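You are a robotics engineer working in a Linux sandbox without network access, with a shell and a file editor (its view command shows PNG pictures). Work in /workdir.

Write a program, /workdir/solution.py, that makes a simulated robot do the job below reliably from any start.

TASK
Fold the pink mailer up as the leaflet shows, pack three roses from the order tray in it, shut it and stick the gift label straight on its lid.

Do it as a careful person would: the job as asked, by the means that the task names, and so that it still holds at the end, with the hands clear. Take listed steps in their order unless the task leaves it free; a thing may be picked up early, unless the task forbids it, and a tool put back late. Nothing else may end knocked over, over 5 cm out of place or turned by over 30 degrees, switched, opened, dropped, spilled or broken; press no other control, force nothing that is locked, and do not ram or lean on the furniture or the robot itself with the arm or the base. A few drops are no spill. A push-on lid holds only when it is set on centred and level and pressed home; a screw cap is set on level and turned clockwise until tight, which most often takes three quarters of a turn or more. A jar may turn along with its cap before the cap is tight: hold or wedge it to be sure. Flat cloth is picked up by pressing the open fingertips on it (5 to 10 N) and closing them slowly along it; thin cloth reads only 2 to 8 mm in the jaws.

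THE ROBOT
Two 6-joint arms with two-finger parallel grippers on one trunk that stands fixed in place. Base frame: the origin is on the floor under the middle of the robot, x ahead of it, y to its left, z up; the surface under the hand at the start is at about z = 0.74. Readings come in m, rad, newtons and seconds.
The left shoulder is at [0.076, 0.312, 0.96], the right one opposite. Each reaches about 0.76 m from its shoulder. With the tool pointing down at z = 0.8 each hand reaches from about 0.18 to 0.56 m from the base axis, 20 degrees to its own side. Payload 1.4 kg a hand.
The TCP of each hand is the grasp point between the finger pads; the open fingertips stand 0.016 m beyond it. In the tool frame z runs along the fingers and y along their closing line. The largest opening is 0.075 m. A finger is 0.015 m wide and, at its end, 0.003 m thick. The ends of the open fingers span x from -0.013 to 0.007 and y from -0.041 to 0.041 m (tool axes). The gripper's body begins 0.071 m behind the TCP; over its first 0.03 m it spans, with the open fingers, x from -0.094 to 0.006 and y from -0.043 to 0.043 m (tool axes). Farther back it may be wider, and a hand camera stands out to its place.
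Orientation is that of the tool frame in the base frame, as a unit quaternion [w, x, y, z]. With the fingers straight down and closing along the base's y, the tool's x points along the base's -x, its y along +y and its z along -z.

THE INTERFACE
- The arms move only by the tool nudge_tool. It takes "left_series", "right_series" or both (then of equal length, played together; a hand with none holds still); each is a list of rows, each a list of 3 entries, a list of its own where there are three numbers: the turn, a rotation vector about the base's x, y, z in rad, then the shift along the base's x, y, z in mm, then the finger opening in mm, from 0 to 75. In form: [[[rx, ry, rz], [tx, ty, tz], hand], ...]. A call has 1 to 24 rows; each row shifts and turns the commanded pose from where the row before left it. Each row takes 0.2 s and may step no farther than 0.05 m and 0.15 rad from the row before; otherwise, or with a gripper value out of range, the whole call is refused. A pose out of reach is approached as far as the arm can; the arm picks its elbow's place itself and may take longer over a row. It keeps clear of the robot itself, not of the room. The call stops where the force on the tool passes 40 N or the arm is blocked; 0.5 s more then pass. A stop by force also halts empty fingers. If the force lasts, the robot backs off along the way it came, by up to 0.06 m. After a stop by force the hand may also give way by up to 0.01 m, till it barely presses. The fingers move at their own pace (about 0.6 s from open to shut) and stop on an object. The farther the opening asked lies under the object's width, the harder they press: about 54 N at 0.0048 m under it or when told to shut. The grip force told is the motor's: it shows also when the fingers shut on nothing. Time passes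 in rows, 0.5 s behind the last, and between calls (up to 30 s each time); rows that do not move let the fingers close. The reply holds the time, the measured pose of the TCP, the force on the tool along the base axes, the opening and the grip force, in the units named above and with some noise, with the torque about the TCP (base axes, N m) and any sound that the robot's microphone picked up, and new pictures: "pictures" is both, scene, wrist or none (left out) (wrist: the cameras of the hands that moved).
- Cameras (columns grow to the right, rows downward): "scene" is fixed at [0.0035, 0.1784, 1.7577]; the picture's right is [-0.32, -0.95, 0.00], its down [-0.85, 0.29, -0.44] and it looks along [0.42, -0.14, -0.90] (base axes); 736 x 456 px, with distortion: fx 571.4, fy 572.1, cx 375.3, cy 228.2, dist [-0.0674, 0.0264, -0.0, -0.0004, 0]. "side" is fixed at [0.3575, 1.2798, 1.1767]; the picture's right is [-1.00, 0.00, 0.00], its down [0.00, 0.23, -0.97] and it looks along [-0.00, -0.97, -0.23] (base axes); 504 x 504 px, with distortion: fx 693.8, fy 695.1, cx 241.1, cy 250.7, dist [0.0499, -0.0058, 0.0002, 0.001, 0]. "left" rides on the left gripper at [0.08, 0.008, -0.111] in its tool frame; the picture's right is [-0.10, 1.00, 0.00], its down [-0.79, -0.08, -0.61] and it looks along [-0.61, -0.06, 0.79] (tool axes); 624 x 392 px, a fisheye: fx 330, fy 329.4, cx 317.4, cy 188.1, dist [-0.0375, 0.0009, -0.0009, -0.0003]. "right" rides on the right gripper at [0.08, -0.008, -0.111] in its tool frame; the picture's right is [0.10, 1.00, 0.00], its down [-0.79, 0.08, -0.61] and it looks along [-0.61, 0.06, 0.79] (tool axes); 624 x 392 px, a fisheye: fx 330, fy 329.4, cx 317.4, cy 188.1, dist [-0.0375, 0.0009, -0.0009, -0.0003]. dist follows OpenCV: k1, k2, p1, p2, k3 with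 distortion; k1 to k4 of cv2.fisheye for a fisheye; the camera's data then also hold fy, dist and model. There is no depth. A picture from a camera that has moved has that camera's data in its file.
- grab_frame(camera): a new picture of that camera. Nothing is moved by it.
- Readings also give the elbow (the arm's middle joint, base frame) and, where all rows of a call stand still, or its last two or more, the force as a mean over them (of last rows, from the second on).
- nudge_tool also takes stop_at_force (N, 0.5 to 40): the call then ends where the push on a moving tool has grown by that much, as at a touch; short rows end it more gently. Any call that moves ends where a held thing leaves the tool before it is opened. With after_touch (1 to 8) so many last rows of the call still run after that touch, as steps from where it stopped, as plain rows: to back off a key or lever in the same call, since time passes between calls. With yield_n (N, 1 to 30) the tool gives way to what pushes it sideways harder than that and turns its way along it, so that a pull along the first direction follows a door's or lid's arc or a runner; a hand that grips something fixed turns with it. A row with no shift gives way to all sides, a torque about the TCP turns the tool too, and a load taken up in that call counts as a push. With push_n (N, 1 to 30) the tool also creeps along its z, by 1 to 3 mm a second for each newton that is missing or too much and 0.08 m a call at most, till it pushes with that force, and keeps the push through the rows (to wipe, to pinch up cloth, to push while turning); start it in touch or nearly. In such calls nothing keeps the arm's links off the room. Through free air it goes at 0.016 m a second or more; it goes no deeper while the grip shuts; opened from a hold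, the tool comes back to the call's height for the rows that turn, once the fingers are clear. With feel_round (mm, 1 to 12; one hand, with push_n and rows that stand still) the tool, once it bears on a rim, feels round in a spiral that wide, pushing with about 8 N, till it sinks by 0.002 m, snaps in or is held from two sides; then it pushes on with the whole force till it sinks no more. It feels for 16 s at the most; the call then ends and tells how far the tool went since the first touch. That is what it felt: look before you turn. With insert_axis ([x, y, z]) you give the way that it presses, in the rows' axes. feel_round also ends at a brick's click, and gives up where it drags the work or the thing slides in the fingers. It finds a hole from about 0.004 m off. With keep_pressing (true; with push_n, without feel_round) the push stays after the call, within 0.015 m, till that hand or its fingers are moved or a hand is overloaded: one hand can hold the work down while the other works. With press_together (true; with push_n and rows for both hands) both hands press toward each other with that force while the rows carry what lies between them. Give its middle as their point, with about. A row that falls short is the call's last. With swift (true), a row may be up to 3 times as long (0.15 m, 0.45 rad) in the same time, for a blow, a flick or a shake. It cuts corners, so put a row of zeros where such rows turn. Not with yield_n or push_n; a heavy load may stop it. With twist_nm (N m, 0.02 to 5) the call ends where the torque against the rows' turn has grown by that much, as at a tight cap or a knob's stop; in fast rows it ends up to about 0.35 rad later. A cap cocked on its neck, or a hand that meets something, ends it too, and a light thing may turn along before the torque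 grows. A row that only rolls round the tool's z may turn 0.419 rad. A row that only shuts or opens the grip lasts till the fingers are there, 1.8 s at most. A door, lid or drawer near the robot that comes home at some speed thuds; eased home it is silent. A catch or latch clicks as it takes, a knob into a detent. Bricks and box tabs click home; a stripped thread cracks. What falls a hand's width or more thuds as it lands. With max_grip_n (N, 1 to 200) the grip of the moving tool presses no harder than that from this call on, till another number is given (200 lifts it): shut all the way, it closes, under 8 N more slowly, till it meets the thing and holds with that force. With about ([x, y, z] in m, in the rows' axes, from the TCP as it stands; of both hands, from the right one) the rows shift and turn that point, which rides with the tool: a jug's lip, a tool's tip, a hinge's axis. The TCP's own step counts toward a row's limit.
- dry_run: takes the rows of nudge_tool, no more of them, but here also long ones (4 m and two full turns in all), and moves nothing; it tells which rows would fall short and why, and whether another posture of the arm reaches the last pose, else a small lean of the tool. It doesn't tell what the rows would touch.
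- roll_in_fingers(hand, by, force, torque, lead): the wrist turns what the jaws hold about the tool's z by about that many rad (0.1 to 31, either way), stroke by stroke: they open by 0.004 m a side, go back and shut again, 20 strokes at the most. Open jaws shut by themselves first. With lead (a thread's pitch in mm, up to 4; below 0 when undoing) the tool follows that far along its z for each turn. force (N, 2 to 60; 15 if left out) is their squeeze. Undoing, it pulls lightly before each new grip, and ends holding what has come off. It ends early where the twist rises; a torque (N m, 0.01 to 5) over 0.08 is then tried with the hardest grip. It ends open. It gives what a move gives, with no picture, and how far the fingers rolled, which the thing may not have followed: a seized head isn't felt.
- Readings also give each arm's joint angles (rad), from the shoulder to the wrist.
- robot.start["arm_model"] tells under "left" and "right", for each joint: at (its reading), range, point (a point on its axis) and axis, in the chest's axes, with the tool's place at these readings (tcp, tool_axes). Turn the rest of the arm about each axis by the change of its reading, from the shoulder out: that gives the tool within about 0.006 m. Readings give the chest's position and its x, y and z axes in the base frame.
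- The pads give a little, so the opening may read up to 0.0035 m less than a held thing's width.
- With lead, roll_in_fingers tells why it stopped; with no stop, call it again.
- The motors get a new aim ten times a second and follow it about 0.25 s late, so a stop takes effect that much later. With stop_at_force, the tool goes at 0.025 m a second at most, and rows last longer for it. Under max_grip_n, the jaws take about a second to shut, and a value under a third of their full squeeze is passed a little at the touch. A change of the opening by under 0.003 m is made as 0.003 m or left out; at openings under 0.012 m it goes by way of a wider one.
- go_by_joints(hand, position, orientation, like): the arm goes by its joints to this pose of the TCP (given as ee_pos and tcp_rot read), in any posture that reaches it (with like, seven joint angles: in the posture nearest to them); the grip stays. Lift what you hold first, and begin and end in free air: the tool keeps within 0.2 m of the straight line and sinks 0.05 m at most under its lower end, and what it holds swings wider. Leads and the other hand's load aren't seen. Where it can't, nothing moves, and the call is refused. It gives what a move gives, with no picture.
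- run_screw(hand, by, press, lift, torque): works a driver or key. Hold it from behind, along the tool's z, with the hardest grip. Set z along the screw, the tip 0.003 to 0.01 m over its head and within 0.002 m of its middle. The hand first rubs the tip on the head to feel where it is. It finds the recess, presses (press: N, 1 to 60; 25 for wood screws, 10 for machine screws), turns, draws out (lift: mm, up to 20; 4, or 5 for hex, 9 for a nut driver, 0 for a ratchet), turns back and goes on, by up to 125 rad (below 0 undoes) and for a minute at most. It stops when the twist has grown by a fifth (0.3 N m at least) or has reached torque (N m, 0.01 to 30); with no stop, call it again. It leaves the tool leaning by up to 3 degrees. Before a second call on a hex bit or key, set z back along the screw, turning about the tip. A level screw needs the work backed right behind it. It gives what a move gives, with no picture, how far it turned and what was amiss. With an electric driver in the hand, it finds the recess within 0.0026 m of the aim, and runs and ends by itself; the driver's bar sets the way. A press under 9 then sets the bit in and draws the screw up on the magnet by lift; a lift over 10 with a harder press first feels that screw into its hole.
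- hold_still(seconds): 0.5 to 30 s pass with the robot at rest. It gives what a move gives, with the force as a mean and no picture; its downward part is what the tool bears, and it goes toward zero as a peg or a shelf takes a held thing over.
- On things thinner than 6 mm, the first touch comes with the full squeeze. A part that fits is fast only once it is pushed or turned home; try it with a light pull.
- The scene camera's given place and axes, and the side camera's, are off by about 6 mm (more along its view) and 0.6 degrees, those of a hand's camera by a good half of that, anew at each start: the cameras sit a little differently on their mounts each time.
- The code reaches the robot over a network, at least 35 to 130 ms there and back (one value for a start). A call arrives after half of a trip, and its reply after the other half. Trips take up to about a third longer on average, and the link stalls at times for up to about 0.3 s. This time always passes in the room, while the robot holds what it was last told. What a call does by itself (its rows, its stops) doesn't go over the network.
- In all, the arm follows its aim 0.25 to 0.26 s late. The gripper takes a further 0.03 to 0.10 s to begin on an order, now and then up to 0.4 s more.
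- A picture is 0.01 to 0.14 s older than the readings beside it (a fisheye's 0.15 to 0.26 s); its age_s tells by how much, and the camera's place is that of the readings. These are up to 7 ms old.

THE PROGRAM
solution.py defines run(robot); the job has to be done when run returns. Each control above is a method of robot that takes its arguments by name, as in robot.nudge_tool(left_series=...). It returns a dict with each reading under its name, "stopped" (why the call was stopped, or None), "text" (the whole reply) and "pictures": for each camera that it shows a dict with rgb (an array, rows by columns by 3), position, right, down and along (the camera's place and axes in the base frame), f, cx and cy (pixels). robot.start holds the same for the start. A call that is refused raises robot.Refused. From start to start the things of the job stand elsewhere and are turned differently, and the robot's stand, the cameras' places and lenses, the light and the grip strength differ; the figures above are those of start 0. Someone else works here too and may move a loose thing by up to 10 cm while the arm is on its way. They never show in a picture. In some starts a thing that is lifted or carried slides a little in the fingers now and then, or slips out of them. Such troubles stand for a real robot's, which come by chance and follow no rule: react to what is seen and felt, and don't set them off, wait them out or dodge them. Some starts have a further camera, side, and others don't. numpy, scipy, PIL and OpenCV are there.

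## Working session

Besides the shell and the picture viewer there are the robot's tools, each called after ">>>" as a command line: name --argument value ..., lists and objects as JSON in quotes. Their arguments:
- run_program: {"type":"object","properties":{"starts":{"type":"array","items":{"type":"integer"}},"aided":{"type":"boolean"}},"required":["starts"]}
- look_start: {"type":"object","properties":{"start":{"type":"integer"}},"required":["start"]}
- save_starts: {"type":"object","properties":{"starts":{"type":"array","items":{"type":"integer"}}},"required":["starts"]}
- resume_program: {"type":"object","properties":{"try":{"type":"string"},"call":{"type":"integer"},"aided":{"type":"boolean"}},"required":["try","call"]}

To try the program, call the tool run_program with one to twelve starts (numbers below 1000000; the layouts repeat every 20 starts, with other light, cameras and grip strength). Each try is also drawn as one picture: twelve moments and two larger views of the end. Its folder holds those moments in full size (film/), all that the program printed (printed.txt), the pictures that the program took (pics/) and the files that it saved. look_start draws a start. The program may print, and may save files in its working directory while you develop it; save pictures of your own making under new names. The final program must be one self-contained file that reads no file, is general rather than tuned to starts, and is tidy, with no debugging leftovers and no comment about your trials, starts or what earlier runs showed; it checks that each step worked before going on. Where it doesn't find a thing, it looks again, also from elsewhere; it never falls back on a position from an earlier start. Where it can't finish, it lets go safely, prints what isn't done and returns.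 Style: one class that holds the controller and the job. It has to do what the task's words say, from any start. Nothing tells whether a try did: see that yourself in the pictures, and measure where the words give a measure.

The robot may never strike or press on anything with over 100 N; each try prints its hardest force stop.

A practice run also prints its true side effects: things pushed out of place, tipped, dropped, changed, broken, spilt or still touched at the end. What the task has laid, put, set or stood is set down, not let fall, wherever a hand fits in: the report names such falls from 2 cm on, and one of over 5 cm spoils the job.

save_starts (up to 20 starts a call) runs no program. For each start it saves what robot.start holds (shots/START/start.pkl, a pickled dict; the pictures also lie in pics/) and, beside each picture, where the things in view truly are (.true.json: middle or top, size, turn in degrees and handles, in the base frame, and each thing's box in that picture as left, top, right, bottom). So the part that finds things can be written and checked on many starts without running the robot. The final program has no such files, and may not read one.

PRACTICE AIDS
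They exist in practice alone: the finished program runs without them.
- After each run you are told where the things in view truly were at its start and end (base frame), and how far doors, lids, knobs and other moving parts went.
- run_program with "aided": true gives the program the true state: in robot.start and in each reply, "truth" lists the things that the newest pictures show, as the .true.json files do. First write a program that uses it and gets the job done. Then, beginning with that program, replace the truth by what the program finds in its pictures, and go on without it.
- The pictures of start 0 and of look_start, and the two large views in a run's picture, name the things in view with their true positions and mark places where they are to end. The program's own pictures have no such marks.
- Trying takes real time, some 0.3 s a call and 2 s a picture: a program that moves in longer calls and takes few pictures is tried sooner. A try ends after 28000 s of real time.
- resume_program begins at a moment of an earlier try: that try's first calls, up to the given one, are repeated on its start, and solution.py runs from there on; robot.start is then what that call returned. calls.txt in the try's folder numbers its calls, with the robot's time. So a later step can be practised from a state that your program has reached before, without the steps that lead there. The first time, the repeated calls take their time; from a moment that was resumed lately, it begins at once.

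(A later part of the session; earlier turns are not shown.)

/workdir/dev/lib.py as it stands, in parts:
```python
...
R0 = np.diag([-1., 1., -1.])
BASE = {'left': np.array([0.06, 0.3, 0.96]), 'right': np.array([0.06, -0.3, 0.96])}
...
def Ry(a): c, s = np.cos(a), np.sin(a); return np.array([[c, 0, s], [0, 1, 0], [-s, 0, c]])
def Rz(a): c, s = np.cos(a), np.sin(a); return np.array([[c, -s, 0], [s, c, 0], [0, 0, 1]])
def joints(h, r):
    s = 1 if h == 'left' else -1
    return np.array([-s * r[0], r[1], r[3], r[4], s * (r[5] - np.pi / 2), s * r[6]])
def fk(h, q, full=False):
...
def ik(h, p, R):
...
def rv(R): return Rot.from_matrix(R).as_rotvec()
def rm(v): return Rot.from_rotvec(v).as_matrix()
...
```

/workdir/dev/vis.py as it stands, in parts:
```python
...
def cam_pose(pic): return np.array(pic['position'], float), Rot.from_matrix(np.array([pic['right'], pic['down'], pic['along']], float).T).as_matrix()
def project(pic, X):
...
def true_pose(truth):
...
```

View /workdir/tmp/a.png

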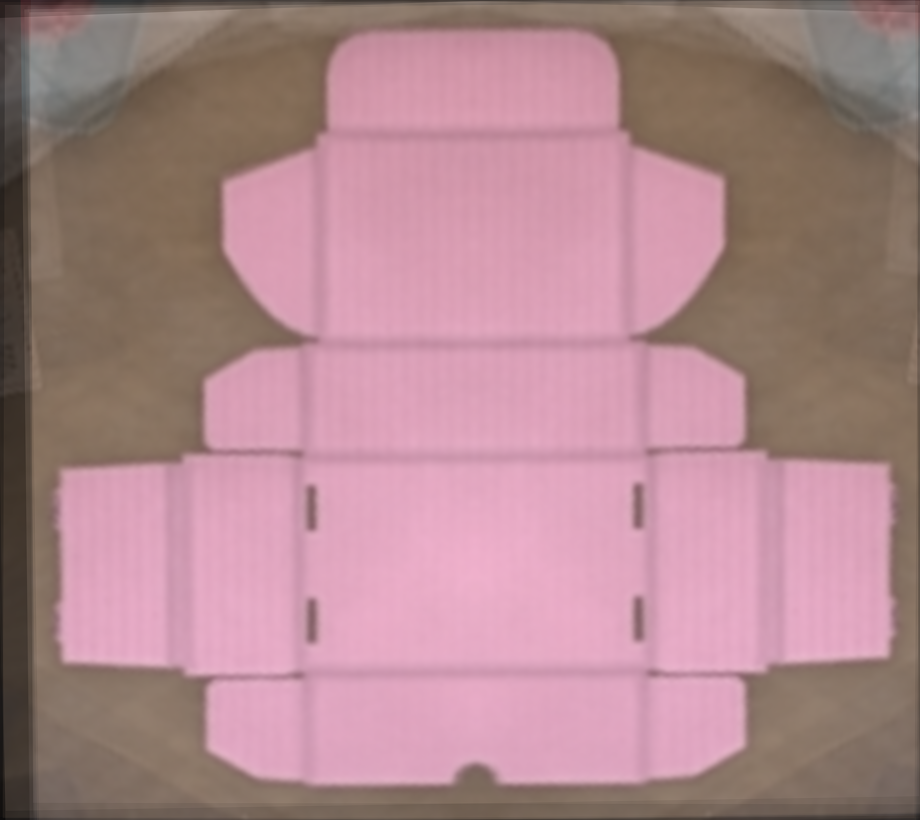

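View /workdir/tmp/b.png

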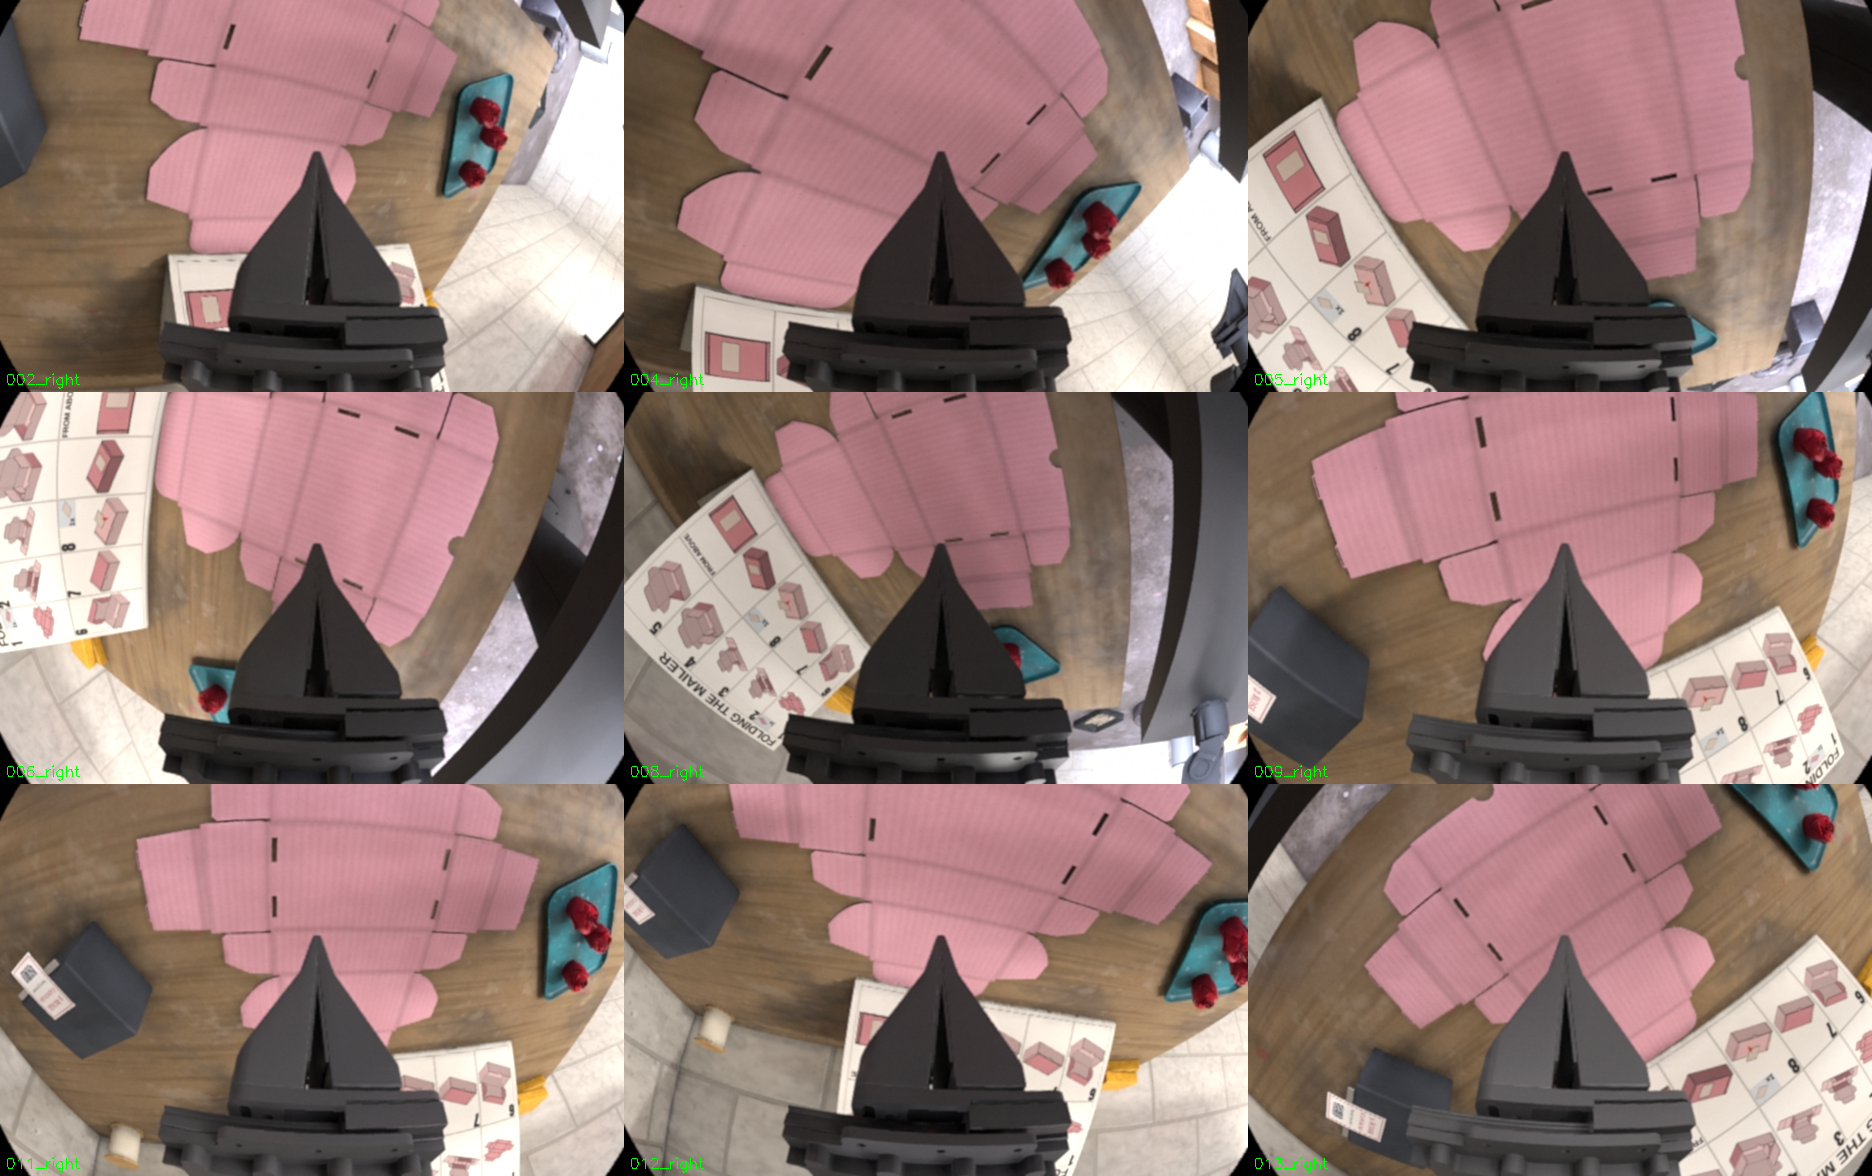

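```bash
cd /workdir; cat >> dev/vis.py <<'E'
HALF = [(-110.7, 11), (-110.7, 85), (-109, 85.1), (-107, 110), (-92, 134.5), (-60, 134.5), (-55, 134.6), (-55, 145.3), (-51, 145.4), (-51, 152), (-48.5, 207), (48.5, 207), (51, 152), (51, 145.4), (55, 145.3), (55, 134.6), (60, 134.5), (92, 134.5), (107, 110), (109, 85),
        (114, 82), (121, 96), (136, 111), (158, 125), (192, 125), (207, 78), (215.5, 77.5), (215.6, 73), (247, 72), (256, 69), (263, 62), (266.5, 52), (266.5, 0)]
def samples(poly, step, closed=False):
    P = np.array(poly, float); Q = np.roll(P, -1, 0)
    if not closed: P, Q = P[:-1], Q[:-1]
    X, N = [], []
    for a, b in zip(P, Q):
        L = np.linalg.norm(b - a)
        if L < 7: continue
        t = (b - a) / L
        for s in np.linspace(3, L - 3, max(1, int(L / step))): X.append(a + t * s); N.append([-t[1], t[0]])
    return np.array(X), np.array(N)
def flat_model(step=4):
    X, N = samples(HALF, step)
    for s in (1, -1):
        for u in (20, 24, 28, 32, 36):
            X = np.vstack([X, [s * u, 79.2], [s * u, 83.8]]); N = np.vstack([N, [0, 1], [0, -1]])
    X = np.vstack([X, X * [1, -1]]); N = np.vstack([N, N * [1, -1]])
    return np.c_[X / 1000, np.full(len(X), 0.0025)], np.c_[N, np.zeros(len(N))]
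def find_edges(pic, uv, n, reach):
    im = pic['rgb'].astype(np.float32); H, W = im.shape[:2]
    t = np.arange(-reach - 3, reach + 3.01, 0.5)
    g = (uv[:, None] + n[:, None] * t[None, :, None]).astype(np.float32)
    c = cv2.remap(im, g[..., 0], g[..., 1], cv2.INTER_LINEAR, borderMode=cv2.BORDER_REPLICATE)
    f = c[..., 0] + c[..., 2] - 2 * c[..., 1]; s = c.sum(-1) + 20
    d = (f[:, 3:-9] + f[:, 4:-8] + f[:, 5:-7] - f[:, 7:-5] - f[:, 8:-4] - f[:, 9:-3]) / 3
    r = f / s
    ok = (r[:, :-12] > 0.08) & (r[:, :-12] < 0.35) & (s[:, 12:] > 0.33 * s[:, :-12])
    sc = d / s[:, :-12] * ok
    i = np.clip(np.argmax(sc * (1 - 0.3 * np.abs(t[6:-6]) / reach), 1), 1, sc.shape[1] - 2); k = np.arange(len(uv))
    a, b, e = d[k, i - 1], d[k, i], d[k, i + 1]
    off = t[6:-6][i] + 0.5 * np.clip(0.5 * (a - e) / np.minimum(a - 2 * b + e, -1e-6), -1, 1)
    q = uv + n * off[:, None]
    return q, (sc[k, i] > 0.035) & (q[:, 0] > 3) & (q[:, 0] < W - 4) & (q[:, 1] > 3) & (q[:, 1] < H - 4)
def fit_flat(pic, p, R, reaches=(40, 30, 20, 12, 6, 3, 3)):
    X, N = flat_model()
    for reach in reaches:
        uv = project(pic, (X - p) @ R); tv = project(pic, (X + 1e-4 * np.cross([0, 0, 1], N) - p) @ R) - uv
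        n = tv[:, ::-1] * [1, -1]; n /= np.linalg.norm(n, axis=1)[:, None]
        n *= np.sign(np.sum(n * (project(pic, (X + 1e-4 * N - p) @ R) - uv), 1))[:, None]
        q, ok = find_edges(pic, uv, n, reach)
        if pic['model'] == 'fisheye': ok &= ~((q[:, 1] > 140) & (np.abs(q[:, 0] - 317) < 12 + (q[:, 1] - 140) * 0.7)) & (q[:, 1] < 300)
        f = lambda x: np.sum((project(pic, (X[ok] - p - x[:3]) @ rm(x[3:]) @ R) - q[ok]) * n[ok], 1)
        s = least_squares(f, np.zeros(6), loss='cauchy', f_scale=reach / 5, x_scale=[1, 1, 1, 4, 4, 4])
        p = p + s.x[:3]; R = rm(s.x[3:]) @ R
    return p, R, ok.sum(), np.median(np.abs(s.fun))
E
cat > tmp/cal.py <<'E'
exec(open('dev/lib.py').read()); exec(open('dev/vis.py').read())
U,V=np.meshgrid(np.arange(280,-130,-1/3),np.arange(230,-230.01,-1/3),indexing='ij')
S=0;Wt=0;out={}
for r in (5,17,15):
    L=pickle.load(open(f'runs/004_start{r}/log.pkl','rb')); c,y=true_pose(sum([l['truth'] for l in L],[]))
    for l in L:
        if l['tag']!='cal': continue
        h,pic=list(l['pictures'].items())[0]
        p0,R0_=cam_pose(pic); M=Rz(y)
        p,R,n,e=fit_flat(pic,M.T@(p0-c),M.T@R0_)
        out.setdefault((r,h),[]).append(dict(p=M@p+c,R=M@R,n=n,e=e,p0=p0,R0=R0_,q=joints(h,l[h+'_joint angles']),qc=ik(h,*l['cmd'][h][:2]),F=l[h+'_contact_force']))
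        if r==5: print(r,h,n,round(e,2),np.round((M@p+c-p0)*1000,1),np.round(deg(rv(M@R@R0_.T)),2))
        if e<0.6 and n>100:
            X=np.stack([U/1000,V/1000,U*0+0.0025],-1)-p
            uv=project(pic,X@R).astype(np.float32)
            m=np.ones((392,624),np.float32); yy,xx=np.mgrid[:392,:624]; m[((yy>140)&(abs(xx-317)<12+(yy-140)*.7))|(yy>300)]=0
            w=cv2.remap(m,uv[...,0],uv[...,1],cv2.INTER_NEAREST)*(p[2]/np.linalg.norm(X,axis=-1)**2)**6
            S=S+cv2.remap(pic['rgb'],uv[...,0],uv[...,1],cv2.INTER_CUBIC,borderMode=cv2.BORDER_REPLICATE)*w[...,None]; Wt=Wt+w
pickle.dump(out,open('tmp/cal.pkl','wb'))
im=((S+S[:,::-1])/(Wt+Wt[:,::-1]+1e-9)[...,None])[:,:720,::-1].astype(np.uint8).copy()
pickle.dump(im,open('tmp/avg.pkl','wb'))
P=np.array(HALF); cv2.polylines(im,[np.round(np.c_[(230-P[:,1])*3,(280-P[:,0])*3]).astype(np.int32)],False,(0,255,0),1)
cv2.imwrite('tmp/a.png',im)
E
python3 tmp/cal.py
```

```text
5 right 224 0.26 [ 2.6  0.4 -0.1] [-1.88  0.01  1.83]
5 right 212 0.21 [ 3.4 -1.4  0.3] [-2.13  0.23  1.64]
5 right 195 0.22 [6.  0.7 3.8] [-2.54  0.17  1.59]
5 right 180 0.18 [4.9 3.1 3.6] [-3.31 -0.29  1.17]
5 right 249 0.2 [4.3 0.4 2.9] [-3.   -0.18  1.65]
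5 right 220 0.24 [ 0.3  1.7 -1.5] [-1.86  0.38  1.99]
5 right 262 0.23 [ 1.8 -1.5 -1.5] [-2.09  0.44  1.63]
5 right 248 0.27 [ 2.2 -3.7 -1.3] [-2.64  0.41  1.3 ]
5 right 247 0.19 [-2.5  2.5 -4.3] [-1.89 -0.31  2.  ]
5 right 220 0.24 [-1.7  7.  -4.2] [-1.71  0.17  2.07]
5 right 217 0.16 [ 0.4  3.4 -5.5] [-2.29  0.33  0.81]
5 right 206 0.17 [-1.1  3.7 -8.2] [-2.17 -0.18  1.11]
5 right 179 0.23 [ 0.4  0.6 -8.9] [-2.6  -0.18  0.79]
5 right 230 0.16 [-3.7  1.9 -5.5] [-1.79 -0.56  2.16]
5 right 190 0.2 [6.8 3.8 2.2] [-2.82  0.07  1.87]
5 right 196 0.18 [5.5 1.  1.3] [-2.47 -0.39  1.39]
5 right 192 0.2 [4.9 4.9 1.8] [-2.94  0.12  1.46]
5 right 153 0.21 [5.1 2.  2.4] [-3.07 -0.39  0.73]
5 right 204 0.22 [5.  3.7 1.4] [-3.08 -0.67  0.77]
5 right 187 0.21 [6.4 5.  2.1] [-2.36 -0.68  1.75]
5 left 260 0.19 [3.5 8.6 3.9] [3.22 3.19 1.34]
5 left 193 0.18 [ 9.1 14.5  3.1] [4.35 2.17 1.62]
5 left 212 0.21 [11.7 14.6  1.1] [4.01 2.02 1.91]
5 left 205 0.18 [13.1 14.8 -0.4] [4.03 2.   1.87]
5 left 227 0.24 [17.6  9.6 -1.1] [3.73 1.26 1.79]
5 left 250 0.21 [15.8  7.  -6.4] [3.7  1.79 1.54]
5 left 188 0.19 [15.5 10.  -9.3] [4.25 2.24 1.57]
5 left 201 0.18 [13.6 12.1 -9.2] [4.13 2.82 1.46]
5 left 191 0.2 [17.2 12.9 -8.1] [3.91 2.28 1.75]
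5 left 256 0.19 [ 2.9 10.8  1.4] [3.48 2.45 1.61]
5 left 246 0.19 [ 3.5 10.5  2.2] [3.68 2.84 1.55]
5 left 278 0.23 [ 6.1 12.6 -1.8] [3.6  1.88 1.72]
5 left 209 0.21 [ 3.4  9.5 -1.8] [3.48 2.21 1.49]
5 left 236 0.24 [ 4.2  3.4 -0.6] [3.42 3.44 1.45]
5 left 253 0.2 [5.2 0.2 1.8] [2.96 3.86 1.4 ]
5 left 242 0.18 [ 5.2  3.5 -5.1] [3.2  3.32 1.88]
5 left 238 0.19 [ 6.2 -1.5 -2. ] [2.63 4.01 1.4 ]
5 left 190 0.22 [10.3 -0.2 -3.4] [2.99 3.81 1.62]
5 left 214 0.24 [5.7 2.7 2.1] [3.35 3.34 1.69]
5 left 219 0.2 [ 10.4   1.4 -11.7] [2.86 3.49 1.85]
```

View /workdir/tmp/a.png

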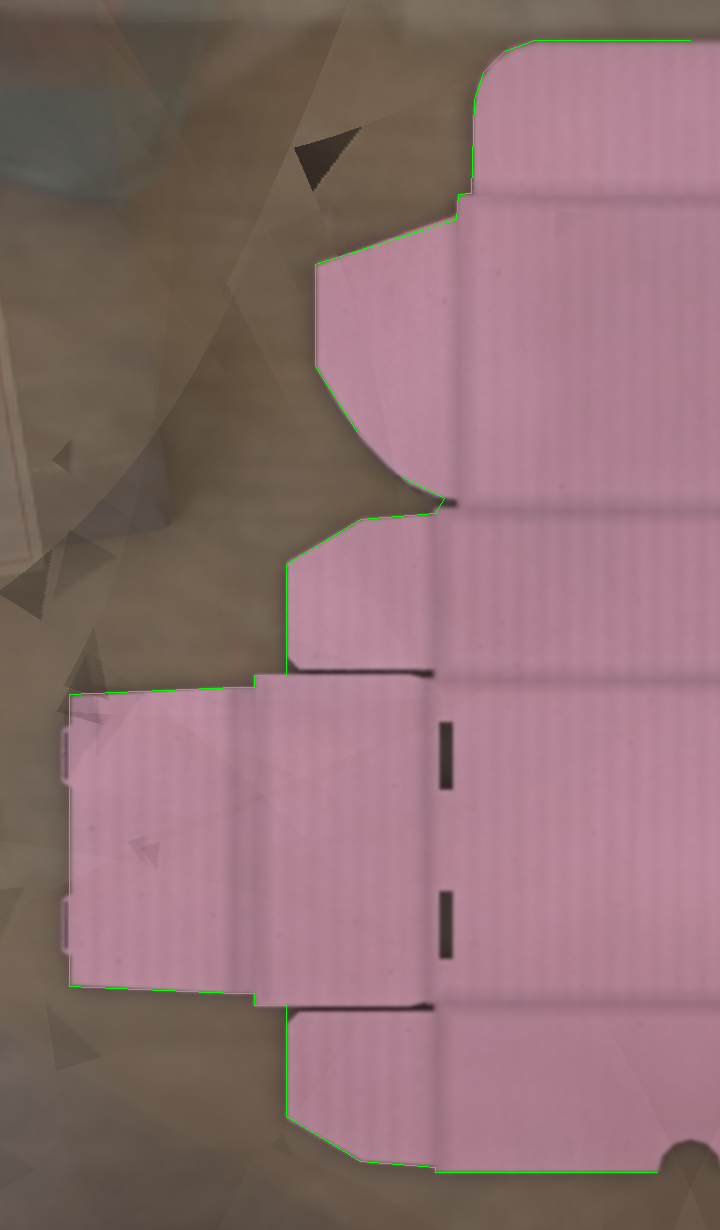

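```bash
cd /workdir; cat > tmp/cal2.py <<'E'
exec(open('dev/lib.py').read()); exec(open('dev/vis.py').read())
D=pickle.load(open('tmp/cal.pkl','rb'))
def grav(h,q):
    p,R,(p2,p3,p4,W)=fk(h,q,True)
    ms=[(1.47,(p2+p3)/2,1),(0.98,(p3+p4)/2,2),(0.47,p4+(W-p4)*0.8,3),(0.4,W,4),(0.6,W+R@[0.01,0,0.08],5)]
    n=Rz(q[0])[:,1]; a5=Rz(q[0])@Ry(q[1]+q[2]+q[3]-np.pi)[:,0]
    ax=[None,(n,p2),(n,p3),(n,p4),(a5,W),(-R[:,2],W)]
    return np.array([0]+[sum(ax[j][0]@np.cross(c-ax[j][1],[0,0,-9.81*m]) for m,c,k in ms if k>=j) for j in range(1,6)])
for (r,h),L in D.items():
    L=[l for l in L if l['e']<0.5 and l['n']>100]
    for l in L:
        p,R=fk(h,l['q']); l['pc']=R.T@(l['p0']-p); l['Rc']=R.T@l['R0']
    pc=np.mean([l['pc'] for l in L],0); Rc=Rot.from_matrix([l['Rc'] for l in L]).mean().as_matrix()
    for l in L:
        R=l['R0']@Rc.T; l['q']=ik(h,l['p0']-R@pc,R); l['g']=grav(h,l['q']); l['e_']=(l['qc']-l['q'])
    def res(x,mode):
        out=[]
        for l in L:
            dq=x[:6].copy()
            if 'g' in mode: dq+=x[12:18]*l['g']
            if 'b' in mode: dq+=x[18:24]*np.clip(l['e_']/[.007,.026,.018,.013,.01,.012],-1,1)
            if 's' in mode: dq+=x[24:30]*np.tanh(l['g']/0.05)
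            if 'k' in mode: dq+=x[30:36]*(l['q']-[0,.7,1.3,1.1,0,0])
            p,R=fk(h,l['q']+dq)
            P=p+R@(pc+x[6:9]); RR=R@rm(x[9:12])@Rc
            if 'B' in mode: P=rm(x[39:42])@(P-BASE[h])+BASE[h]+x[36:39]; RR=rm(x[39:42])@RR
            Ptip=P-RR@Rc.T@pc; Qtip=l['p']-l['R']@Rc.T@pc
            out.append(np.r_[(Ptip-Qtip)*1000,deg(rv(RR@l['R'].T))*3])
        return np.r_[np.ravel(out),x*3,x[6:9]*300,x[9:12]*150]
    print(r,h,len(L))
    for mode in ('','g','gb','gs','gk','gB','gbskB'):
        s=least_squares(res,np.zeros(42),args=(mode,)); e=s.fun[:-48].reshape(-1,6)
        print('  ',mode.ljust(6),np.round(np.sqrt((e**2).mean(0))/[1,1,1,3,3,3],2), np.round(s.x*1000,1)[np.abs(s.x)>1e-9].tolist() if mode in('g','gbskB') else '')
print(pc,Rc)
E
python3 tmp/cal2.py
```

```text
5 right 20
          [1.65 1.64 1.34 0.22 0.22 0.21] 
   g      [1.01 1.42 0.82 0.25 0.28 0.21] [7.7, 27.9, -24.7, 26.5, -35.3, 25.1, 1.1, 0.1, 2.3, -4.7, 3.8, -0.1, -1.5, -0.1, 11.1, -8.7, -48.4]
   gb     [0.91 1.09 0.74 0.22 0.27 0.12] 
   gs     [1.01 1.42 0.84 0.24 0.28 0.21] 
   gk     [0.76 1.13 0.64 0.16 0.2  0.21] 
   gB     [0.46 0.89 0.33 0.16 0.16 0.2 ] 
   gbskB  [0.47 0.49 0.25 0.12 0.09 0.08] [3.9, -20.5, 9.5, 26.6, -26.6, 24.9, 0.5, -0.6, -1.1, -3.2, 4.1, 0.3, 4.6, -2.8, 2.5, 62.2, 11.1, -3.6, -2.9, -1.7, -0.9, -1.0, -0.8, -20.5, 9.5, 2.5, -0.1, -1.5, -0.9, -27.2, -4.1, -8.5, 15.2, -0.1, 7.0, 4.2, -5.4, 1.2, -16.5, 3.9]
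5 left 20
          [2.05 2.84 2.36 0.36 0.35 0.21] 
   g      [1.32 2.2  1.04 0.58 0.37 0.21] [26.9, 71.0, -64.6, 80.5, 17.1, 0.1, 4.9, 2.0, 1.3, -0.7, 1.3, -0.8, -2.8, 1.4, 22.8, -16.1, -14.0]
   gb     [1.13 1.91 0.83 0.54 0.37 0.14] 
   gs     [1.28 2.19 1.04 0.58 0.37 0.21] 
   gk     [1.09 1.15 0.96 0.41 0.32 0.26] 
   gB     [0.78 0.69 0.66 0.1  0.13 0.16] 
   gbskB  [0.46 0.39 0.26 0.11 0.09 0.06] [-2.8, -2.1, 3.4, 68.6, 11.1, 26.1, 4.5, 3.6, -2.1, -0.2, -0.3, -1.6, -0.8, -0.4, 5.9, -30.7, -5.1, -3.0, -2.3, -0.7, -1.7, -0.1, -0.7, -2.1, 3.4, -0.5, 2.8, -2.7, -7.0, 2.3, -9.3, -8.2, -10.0, 0.4, 16.4, 0.1, -5.8, 13.3, 1.9, -2.8]
17 right 20
          [1.41 2.06 2.   0.29 0.42 0.28] 
   g      [1.02 1.82 1.65 0.39 0.41 0.27] [14.9, -43.4, 27.6, -58.9, -13.8, -18.2, 1.9, -5.3, -3.5, 2.0, 6.0, 2.6, 2.1, 4.5, -1.2, 17.9, -52.5]
   gb     [0.97 1.63 1.55 0.39 0.38 0.24] 
   gs     [1.02 1.81 1.66 0.39 0.41 0.27] 
   gk     [1.05 1.52 1.66 0.35 0.34 0.32] 
   gB     [0.63 0.87 0.28 0.15 0.09 0.16] 
   gbskB  [0.4  0.63 0.22 0.1  0.07 0.07] [3.0, 16.9, -1.9, -47.2, 1.9, -11.3, 1.9, -5.6, -2.0, 2.6, 3.2, 2.8, -0.3, 3.3, -1.3, 21.4, 17.6, -3.8, -0.8, -0.5, -0.7, -0.6, -2.1, 16.9, -1.9, 1.2, 1.5, 1.0, -6.4, 0.7, -5.5, -9.2, -4.1, 0.8, -9.2, -0.1, -0.2, 5.8, -37.6, 3.0]
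17 left 20
          [1.58 1.61 1.58 0.3  0.2  0.26] 
   g      [1.15 1.38 1.35 0.27 0.18 0.24] [3.0, 20.9, -29.7, 16.0, 19.5, -9.6, 1.9, -1.0, 0.8, 5.5, -1.9, 0.6, -0.5, 3.4, 12.8, -28.4, -64.1]
   gb     [0.98 1.07 1.33 0.27 0.18 0.13] 
   gs     [1.04 1.3  1.29 0.28 0.17 0.24] 
   gk     [1.01 1.07 1.33 0.24 0.17 0.24] 
   gB     [0.79 0.95 0.39 0.12 0.13 0.21] 
   gbskB  [0.35 0.47 0.27 0.07 0.09 0.08] [-2.5, 10.9, 4.3, 10.7, 5.1, -2.9, 1.3, -0.4, -1.7, 4.6, -1.4, 0.3, -0.4, 0.8, 2.5, 28.2, -9.7, -3.7, -1.4, -0.9, -1.3, -1.1, -0.9, 10.9, 4.3, 1.3, 2.2, -4.2, -4.2, 0.2, -6.8, -6.3, 11.7, 0.2, 5.6, -1.1, -3.8, 1.1, -26.9, -2.5]
15 right 20
          [2.26 1.98 1.97 0.25 0.27 0.28] 
   g      [1.4  1.61 1.24 0.34 0.34 0.28] [-11.0, 42.0, -45.4, 39.2, -4.7, 51.6, -1.7, 0.0, 7.2, -1.5, 4.3, 0.0, -2.4, 3.2, 13.2, -15.7, -135.7]
   gb     [1.05 1.51 1.19 0.3  0.3  0.13] 
   gs     [1.39 1.61 1.24 0.33 0.34 0.27] 
   gk     [1.17 1.12 0.92 0.26 0.23 0.26] 
   gB     [0.58 0.82 0.44 0.13 0.15 0.21] 
   gbskB  [0.35 0.33 0.31 0.08 0.09 0.06] [0.9, -3.0, 8.2, 30.2, 6.6, 40.2, -2.6, -1.3, 2.6, -1.4, 0.8, 0.7, 0.9, -0.0, 0.2, -19.7, 11.7, -4.0, -2.1, -0.1, -2.0, -1.2, -2.2, -3.0, 8.2, 1.6, 0.9, -2.9, -2.2, -4.6, -6.7, -7.5, -11.8, 1.0, 10.0, 2.3, -5.3, -3.8, -16.2, 0.9]
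15 left 20
          [1.45 1.66 1.13 0.2  0.17 0.15] 
   g      [1.21 1.34 0.95 0.26 0.16 0.15] [7.8, 28.8, -40.0, 38.0, 23.3, -21.6, 0.9, 0.2, -6.0, 7.8, -5.7, -0.1, -0.8, 2.0, 26.2, 2.6, -7.6]
   gb     [0.81 0.9  0.74 0.24 0.16 0.09] 
   gs     [1.21 1.34 0.93 0.27 0.15 0.16] 
   gk     [1.09 0.91 0.76 0.22 0.14 0.19] 
   gB     [0.98 0.62 0.52 0.07 0.09 0.14] 
   gbskB  [0.39 0.31 0.21 0.06 0.1  0.05] [0.6, 6.2, 6.9, 25.3, 14.7, -12.8, 0.7, 0.5, -7.0, 7.1, -6.8, -0.2, 0.1, -0.6, 15.4, 24.4, 3.1, -4.3, -1.6, -0.4, -0.3, -0.8, -1.4, 6.2, 6.9, 0.2, 0.9, -2.0, 2.5, 3.8, -1.8, 2.6, -3.4, -0.7, 7.2, -3.5, -0.1, -5.1, -15.9, 0.6]
[ 0.0802  0.008  -0.1104] [[-0.098  -0.7866 -0.6097]
 [ 0.9952 -0.0776 -0.0599]
 [-0.0002 -0.6126  0.7904]]
```

```bash
cd /workdir; cat >> dev/lib.py <<'E'
def axes(h, q):
    p, R, (p2, p3, p4, W) = fk(h, q, True)
    n = Rz(q[0])[:, 1]; a5 = Rz(q[0]) @ Ry(q[1] + q[2] + q[3] - np.pi)[:, 0]
    return p, R, np.array([[0, 0, 1], n, n, n, a5, -R[:, 2]]), np.array([BASE[h], p2, p3, p4, W, W])
def jac(h, q):
    p, R, A, O = axes(h, q)
    return np.hstack([np.cross(A, p - O), A]).T
def grav(h, q):
    p, R, A, O = axes(h, q)
    C = np.array([O[0], (O[1] + O[2]) / 2, (O[2] + O[3]) / 2, 0.2 * O[3] + 0.8 * O[4], O[4], O[4] + R @ [0.01, 0, 0.08]])
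    m = np.array([0, 1.47, 0.98, 0.47, 0.4, 0.6])
    M = np.cumsum(m[::-1])[::-1]; S = np.cumsum((m[:, None] * C)[::-1], 0)[::-1] - M[:, None] * O
    return 9.81 * (A[:, 1] * S[:, 0] - A[:, 0] * S[:, 1])
E
cat > tmp/kp.py <<'E'
exec(open('dev/lib.py').read())
def data(f,h):
    out=[]
    for l in pickle.load(open(f,'rb')):
        if 't' not in l: continue
        q=joints(h,l[h+'_joint angles']); qc=ik(h,*l['cmd'][h][:2])
        out.append((q,qc-q,jac(h,q).T@np.r_[l[h+'_contact_force'],l[h+'_torque']],grav(h,q),l['tag'],h in l['pictures']))
    return out
D=data('runs/003_start5/log.pkl','right')
E=np.array([d[1] for d in D]);T=np.array([d[2] for d in D]);G=np.array([d[3] for d in D])
for j in range(6):
    A=np.c_[E[:64,j],np.ones(64)]; x=np.linalg.lstsq(A,T[:64,j])[0]; print(j,x,np.std(A@x-T[:64,j]),G[:64,j].mean())
for r in (5,17,15):
  for h in BASE:
    D=[d for d in data(f'runs/004_start{r}/log.pkl',h) if d[5]]
    Q=np.array([d[0] for d in D]);E=np.array([d[1] for d in D])[1:];T=np.array([d[2] for d in D])[1:];G=np.array([d[3] for d in D])[1:];dq=np.diff(Q,axis=0)
    s=''
    for j in range(6):
        k=np.abs(dq[:,j])>0.03; sg=np.sign(dq[k,j])
        A=np.c_[sg,np.ones(k.sum())]; x=np.linalg.lstsq(A,E[k,j]*1000)[0]; s+=f' | {x[0]:.1f} {x[1]:.1f} ({np.std(A@x-E[k,j]*1000):.1f})'
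    print(r,h,s)
    if r==5:
      for j in (1,2): print(sorted([(round(float(g),1),round(float(d),2),int(e*1000)) for g,d,e in zip(G[:,j],dq[:,j],E[:,j])]))
E
python3 tmp/kp.py
```

```text
0 [-26.9398  -0.0058] 0.23536633171754115 0.0
1 [20.3441  0.0997] 0.5666707718020121 9.847338730116189
2 [-77.9757  -0.2734] 0.5647955116145846 4.708848466716639
3 [56.2676  0.0665] 0.7692489287003823 -0.055524732419873934
4 [-95.6891  -0.6312] 0.11545116974879677 -0.030346778056056657
5 [-5.8524  0.0216] 0.08720800382506008 0.00029864001781933837
5 left  | 4.5 -1.2 (2.2) | 20.1 -5.2 (4.5) | 13.2 8.9 (5.8) | 13.1 -7.6 (6.0) | 11.7 -0.1 (3.8) | 9.7 1.0 (2.9)
[(4.6, -1.05, -24), (5.8, -0.35, -22), (7.1, 0.19, 5), (8.0, -0.15, -29), (8.1, -0.22, -20), (8.4, -0.36, -29), (8.5, -0.17, -25), (9.2, -0.15, -32), (9.3, 0.1, 13), (9.7, 0.45, 11), (9.8, -0.09, -16), (9.8, 0.21, 15), (10.2, -0.04, -25), (10.2, 0.29, 17), (10.3, -0.01, -15), (10.6, 0.23, 15), (10.7, -0.08, -26), (11.2, 0.08, 21), (11.8, 0.33, 18)]
[(4.3, -0.22, 1), (4.7, -0.73, 3), (4.7, 0.14, 26), (4.7, 0.39, 19), (4.8, -0.14, -3), (4.8, 0.04, 19), (4.8, 0.21, 27), (4.8, 1.52, 31), (4.9, -0.34, -8), (4.9, -0.05, -8), (4.9, 0.13, 17), (5.0, -0.12, 0), (5.0, 0.03, 11), (5.0, 0.08, 25), (5.0, 0.47, 14), (5.1, -0.05, -15), (5.1, 0.51, 27), (5.2, -0.72, -4), (5.3, 0.29, 23)]
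5 right  | 5.9 -1.0 (3.2) | 19.4 1.4 (3.7) | 15.8 -6.6 (5.0) | 12.6 1.1 (4.2) | 15.2 2.0 (2.7) | 11.1 -0.2 (3.4)
[(3.3, -0.07, -10), (3.4, -0.56, -11), (4.2, -0.27, -15), (5.1, 0.29, 20), (5.7, -0.29, -20), (5.9, -0.19, -20), (6.2, 0.11, 21), (6.6, 0.37, 19), (7.1, -0.41, -19), (7.1, -0.31, -21), (7.2, 0.0, 1), (7.5, -0.33, -22), (7.5, 0.01, -13), (8.1, 0.08, 19), (8.4, 0.17, 17), (9.0, 0.5, 22), (9.7, -0.06, -22), (9.9, 0.0, 23), (9.9, 0.58, 25)]
[(3.8, -0.42, -25), (3.8, 0.43, 4), (4.2, 0.05, 0), (4.2, 0.07, 3), (4.3, 0.62, 11), (4.4, -0.22, -18), (4.4, 0.19, 8), (4.4, 0.4, 14), (4.6, -0.08, -25), (4.6, 0.48, 12), (4.7, -1.29, -31), (4.7, -0.17, -22), (4.7, 0.66, 6), (4.8, -0.37, -15), (4.8, -0.14, -17), (4.8, 0.16, 17), (4.9, 0.13, 12), (4.9, 0.44, 8), (5.1, 0.02, 18)]
17 left  | 4.9 -0.2 (3.1) | 21.3 1.6 (5.9) | 16.4 -2.8 (8.4) | 11.1 -3.0 (6.0) | 12.9 -1.4 (2.9) | 12.5 -1.4 (2.0)
17 right  | 1.6 1.0 (3.7) | 18.2 -1.0 (7.0) | 12.9 -2.2 (8.9) | 13.4 -3.3 (7.5) | 9.3 -0.4 (2.8) | 10.7 -2.4 (4.1)
15 left  | 5.4 -2.6 (2.0) | 21.3 1.9 (3.3) | 15.9 -5.8 (5.1) | 10.2 0.4 (3.6) | 11.3 -1.2 (3.6) | 9.0 2.3 (3.0)
15 right  | 6.0 -0.9 (3.2) | 16.7 -1.9 (5.0) | 14.5 -0.3 (3.9) | 10.0 -0.8 (5.3) | 12.0 0.1 (3.7) | 9.0 1.1 (3.4)
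```

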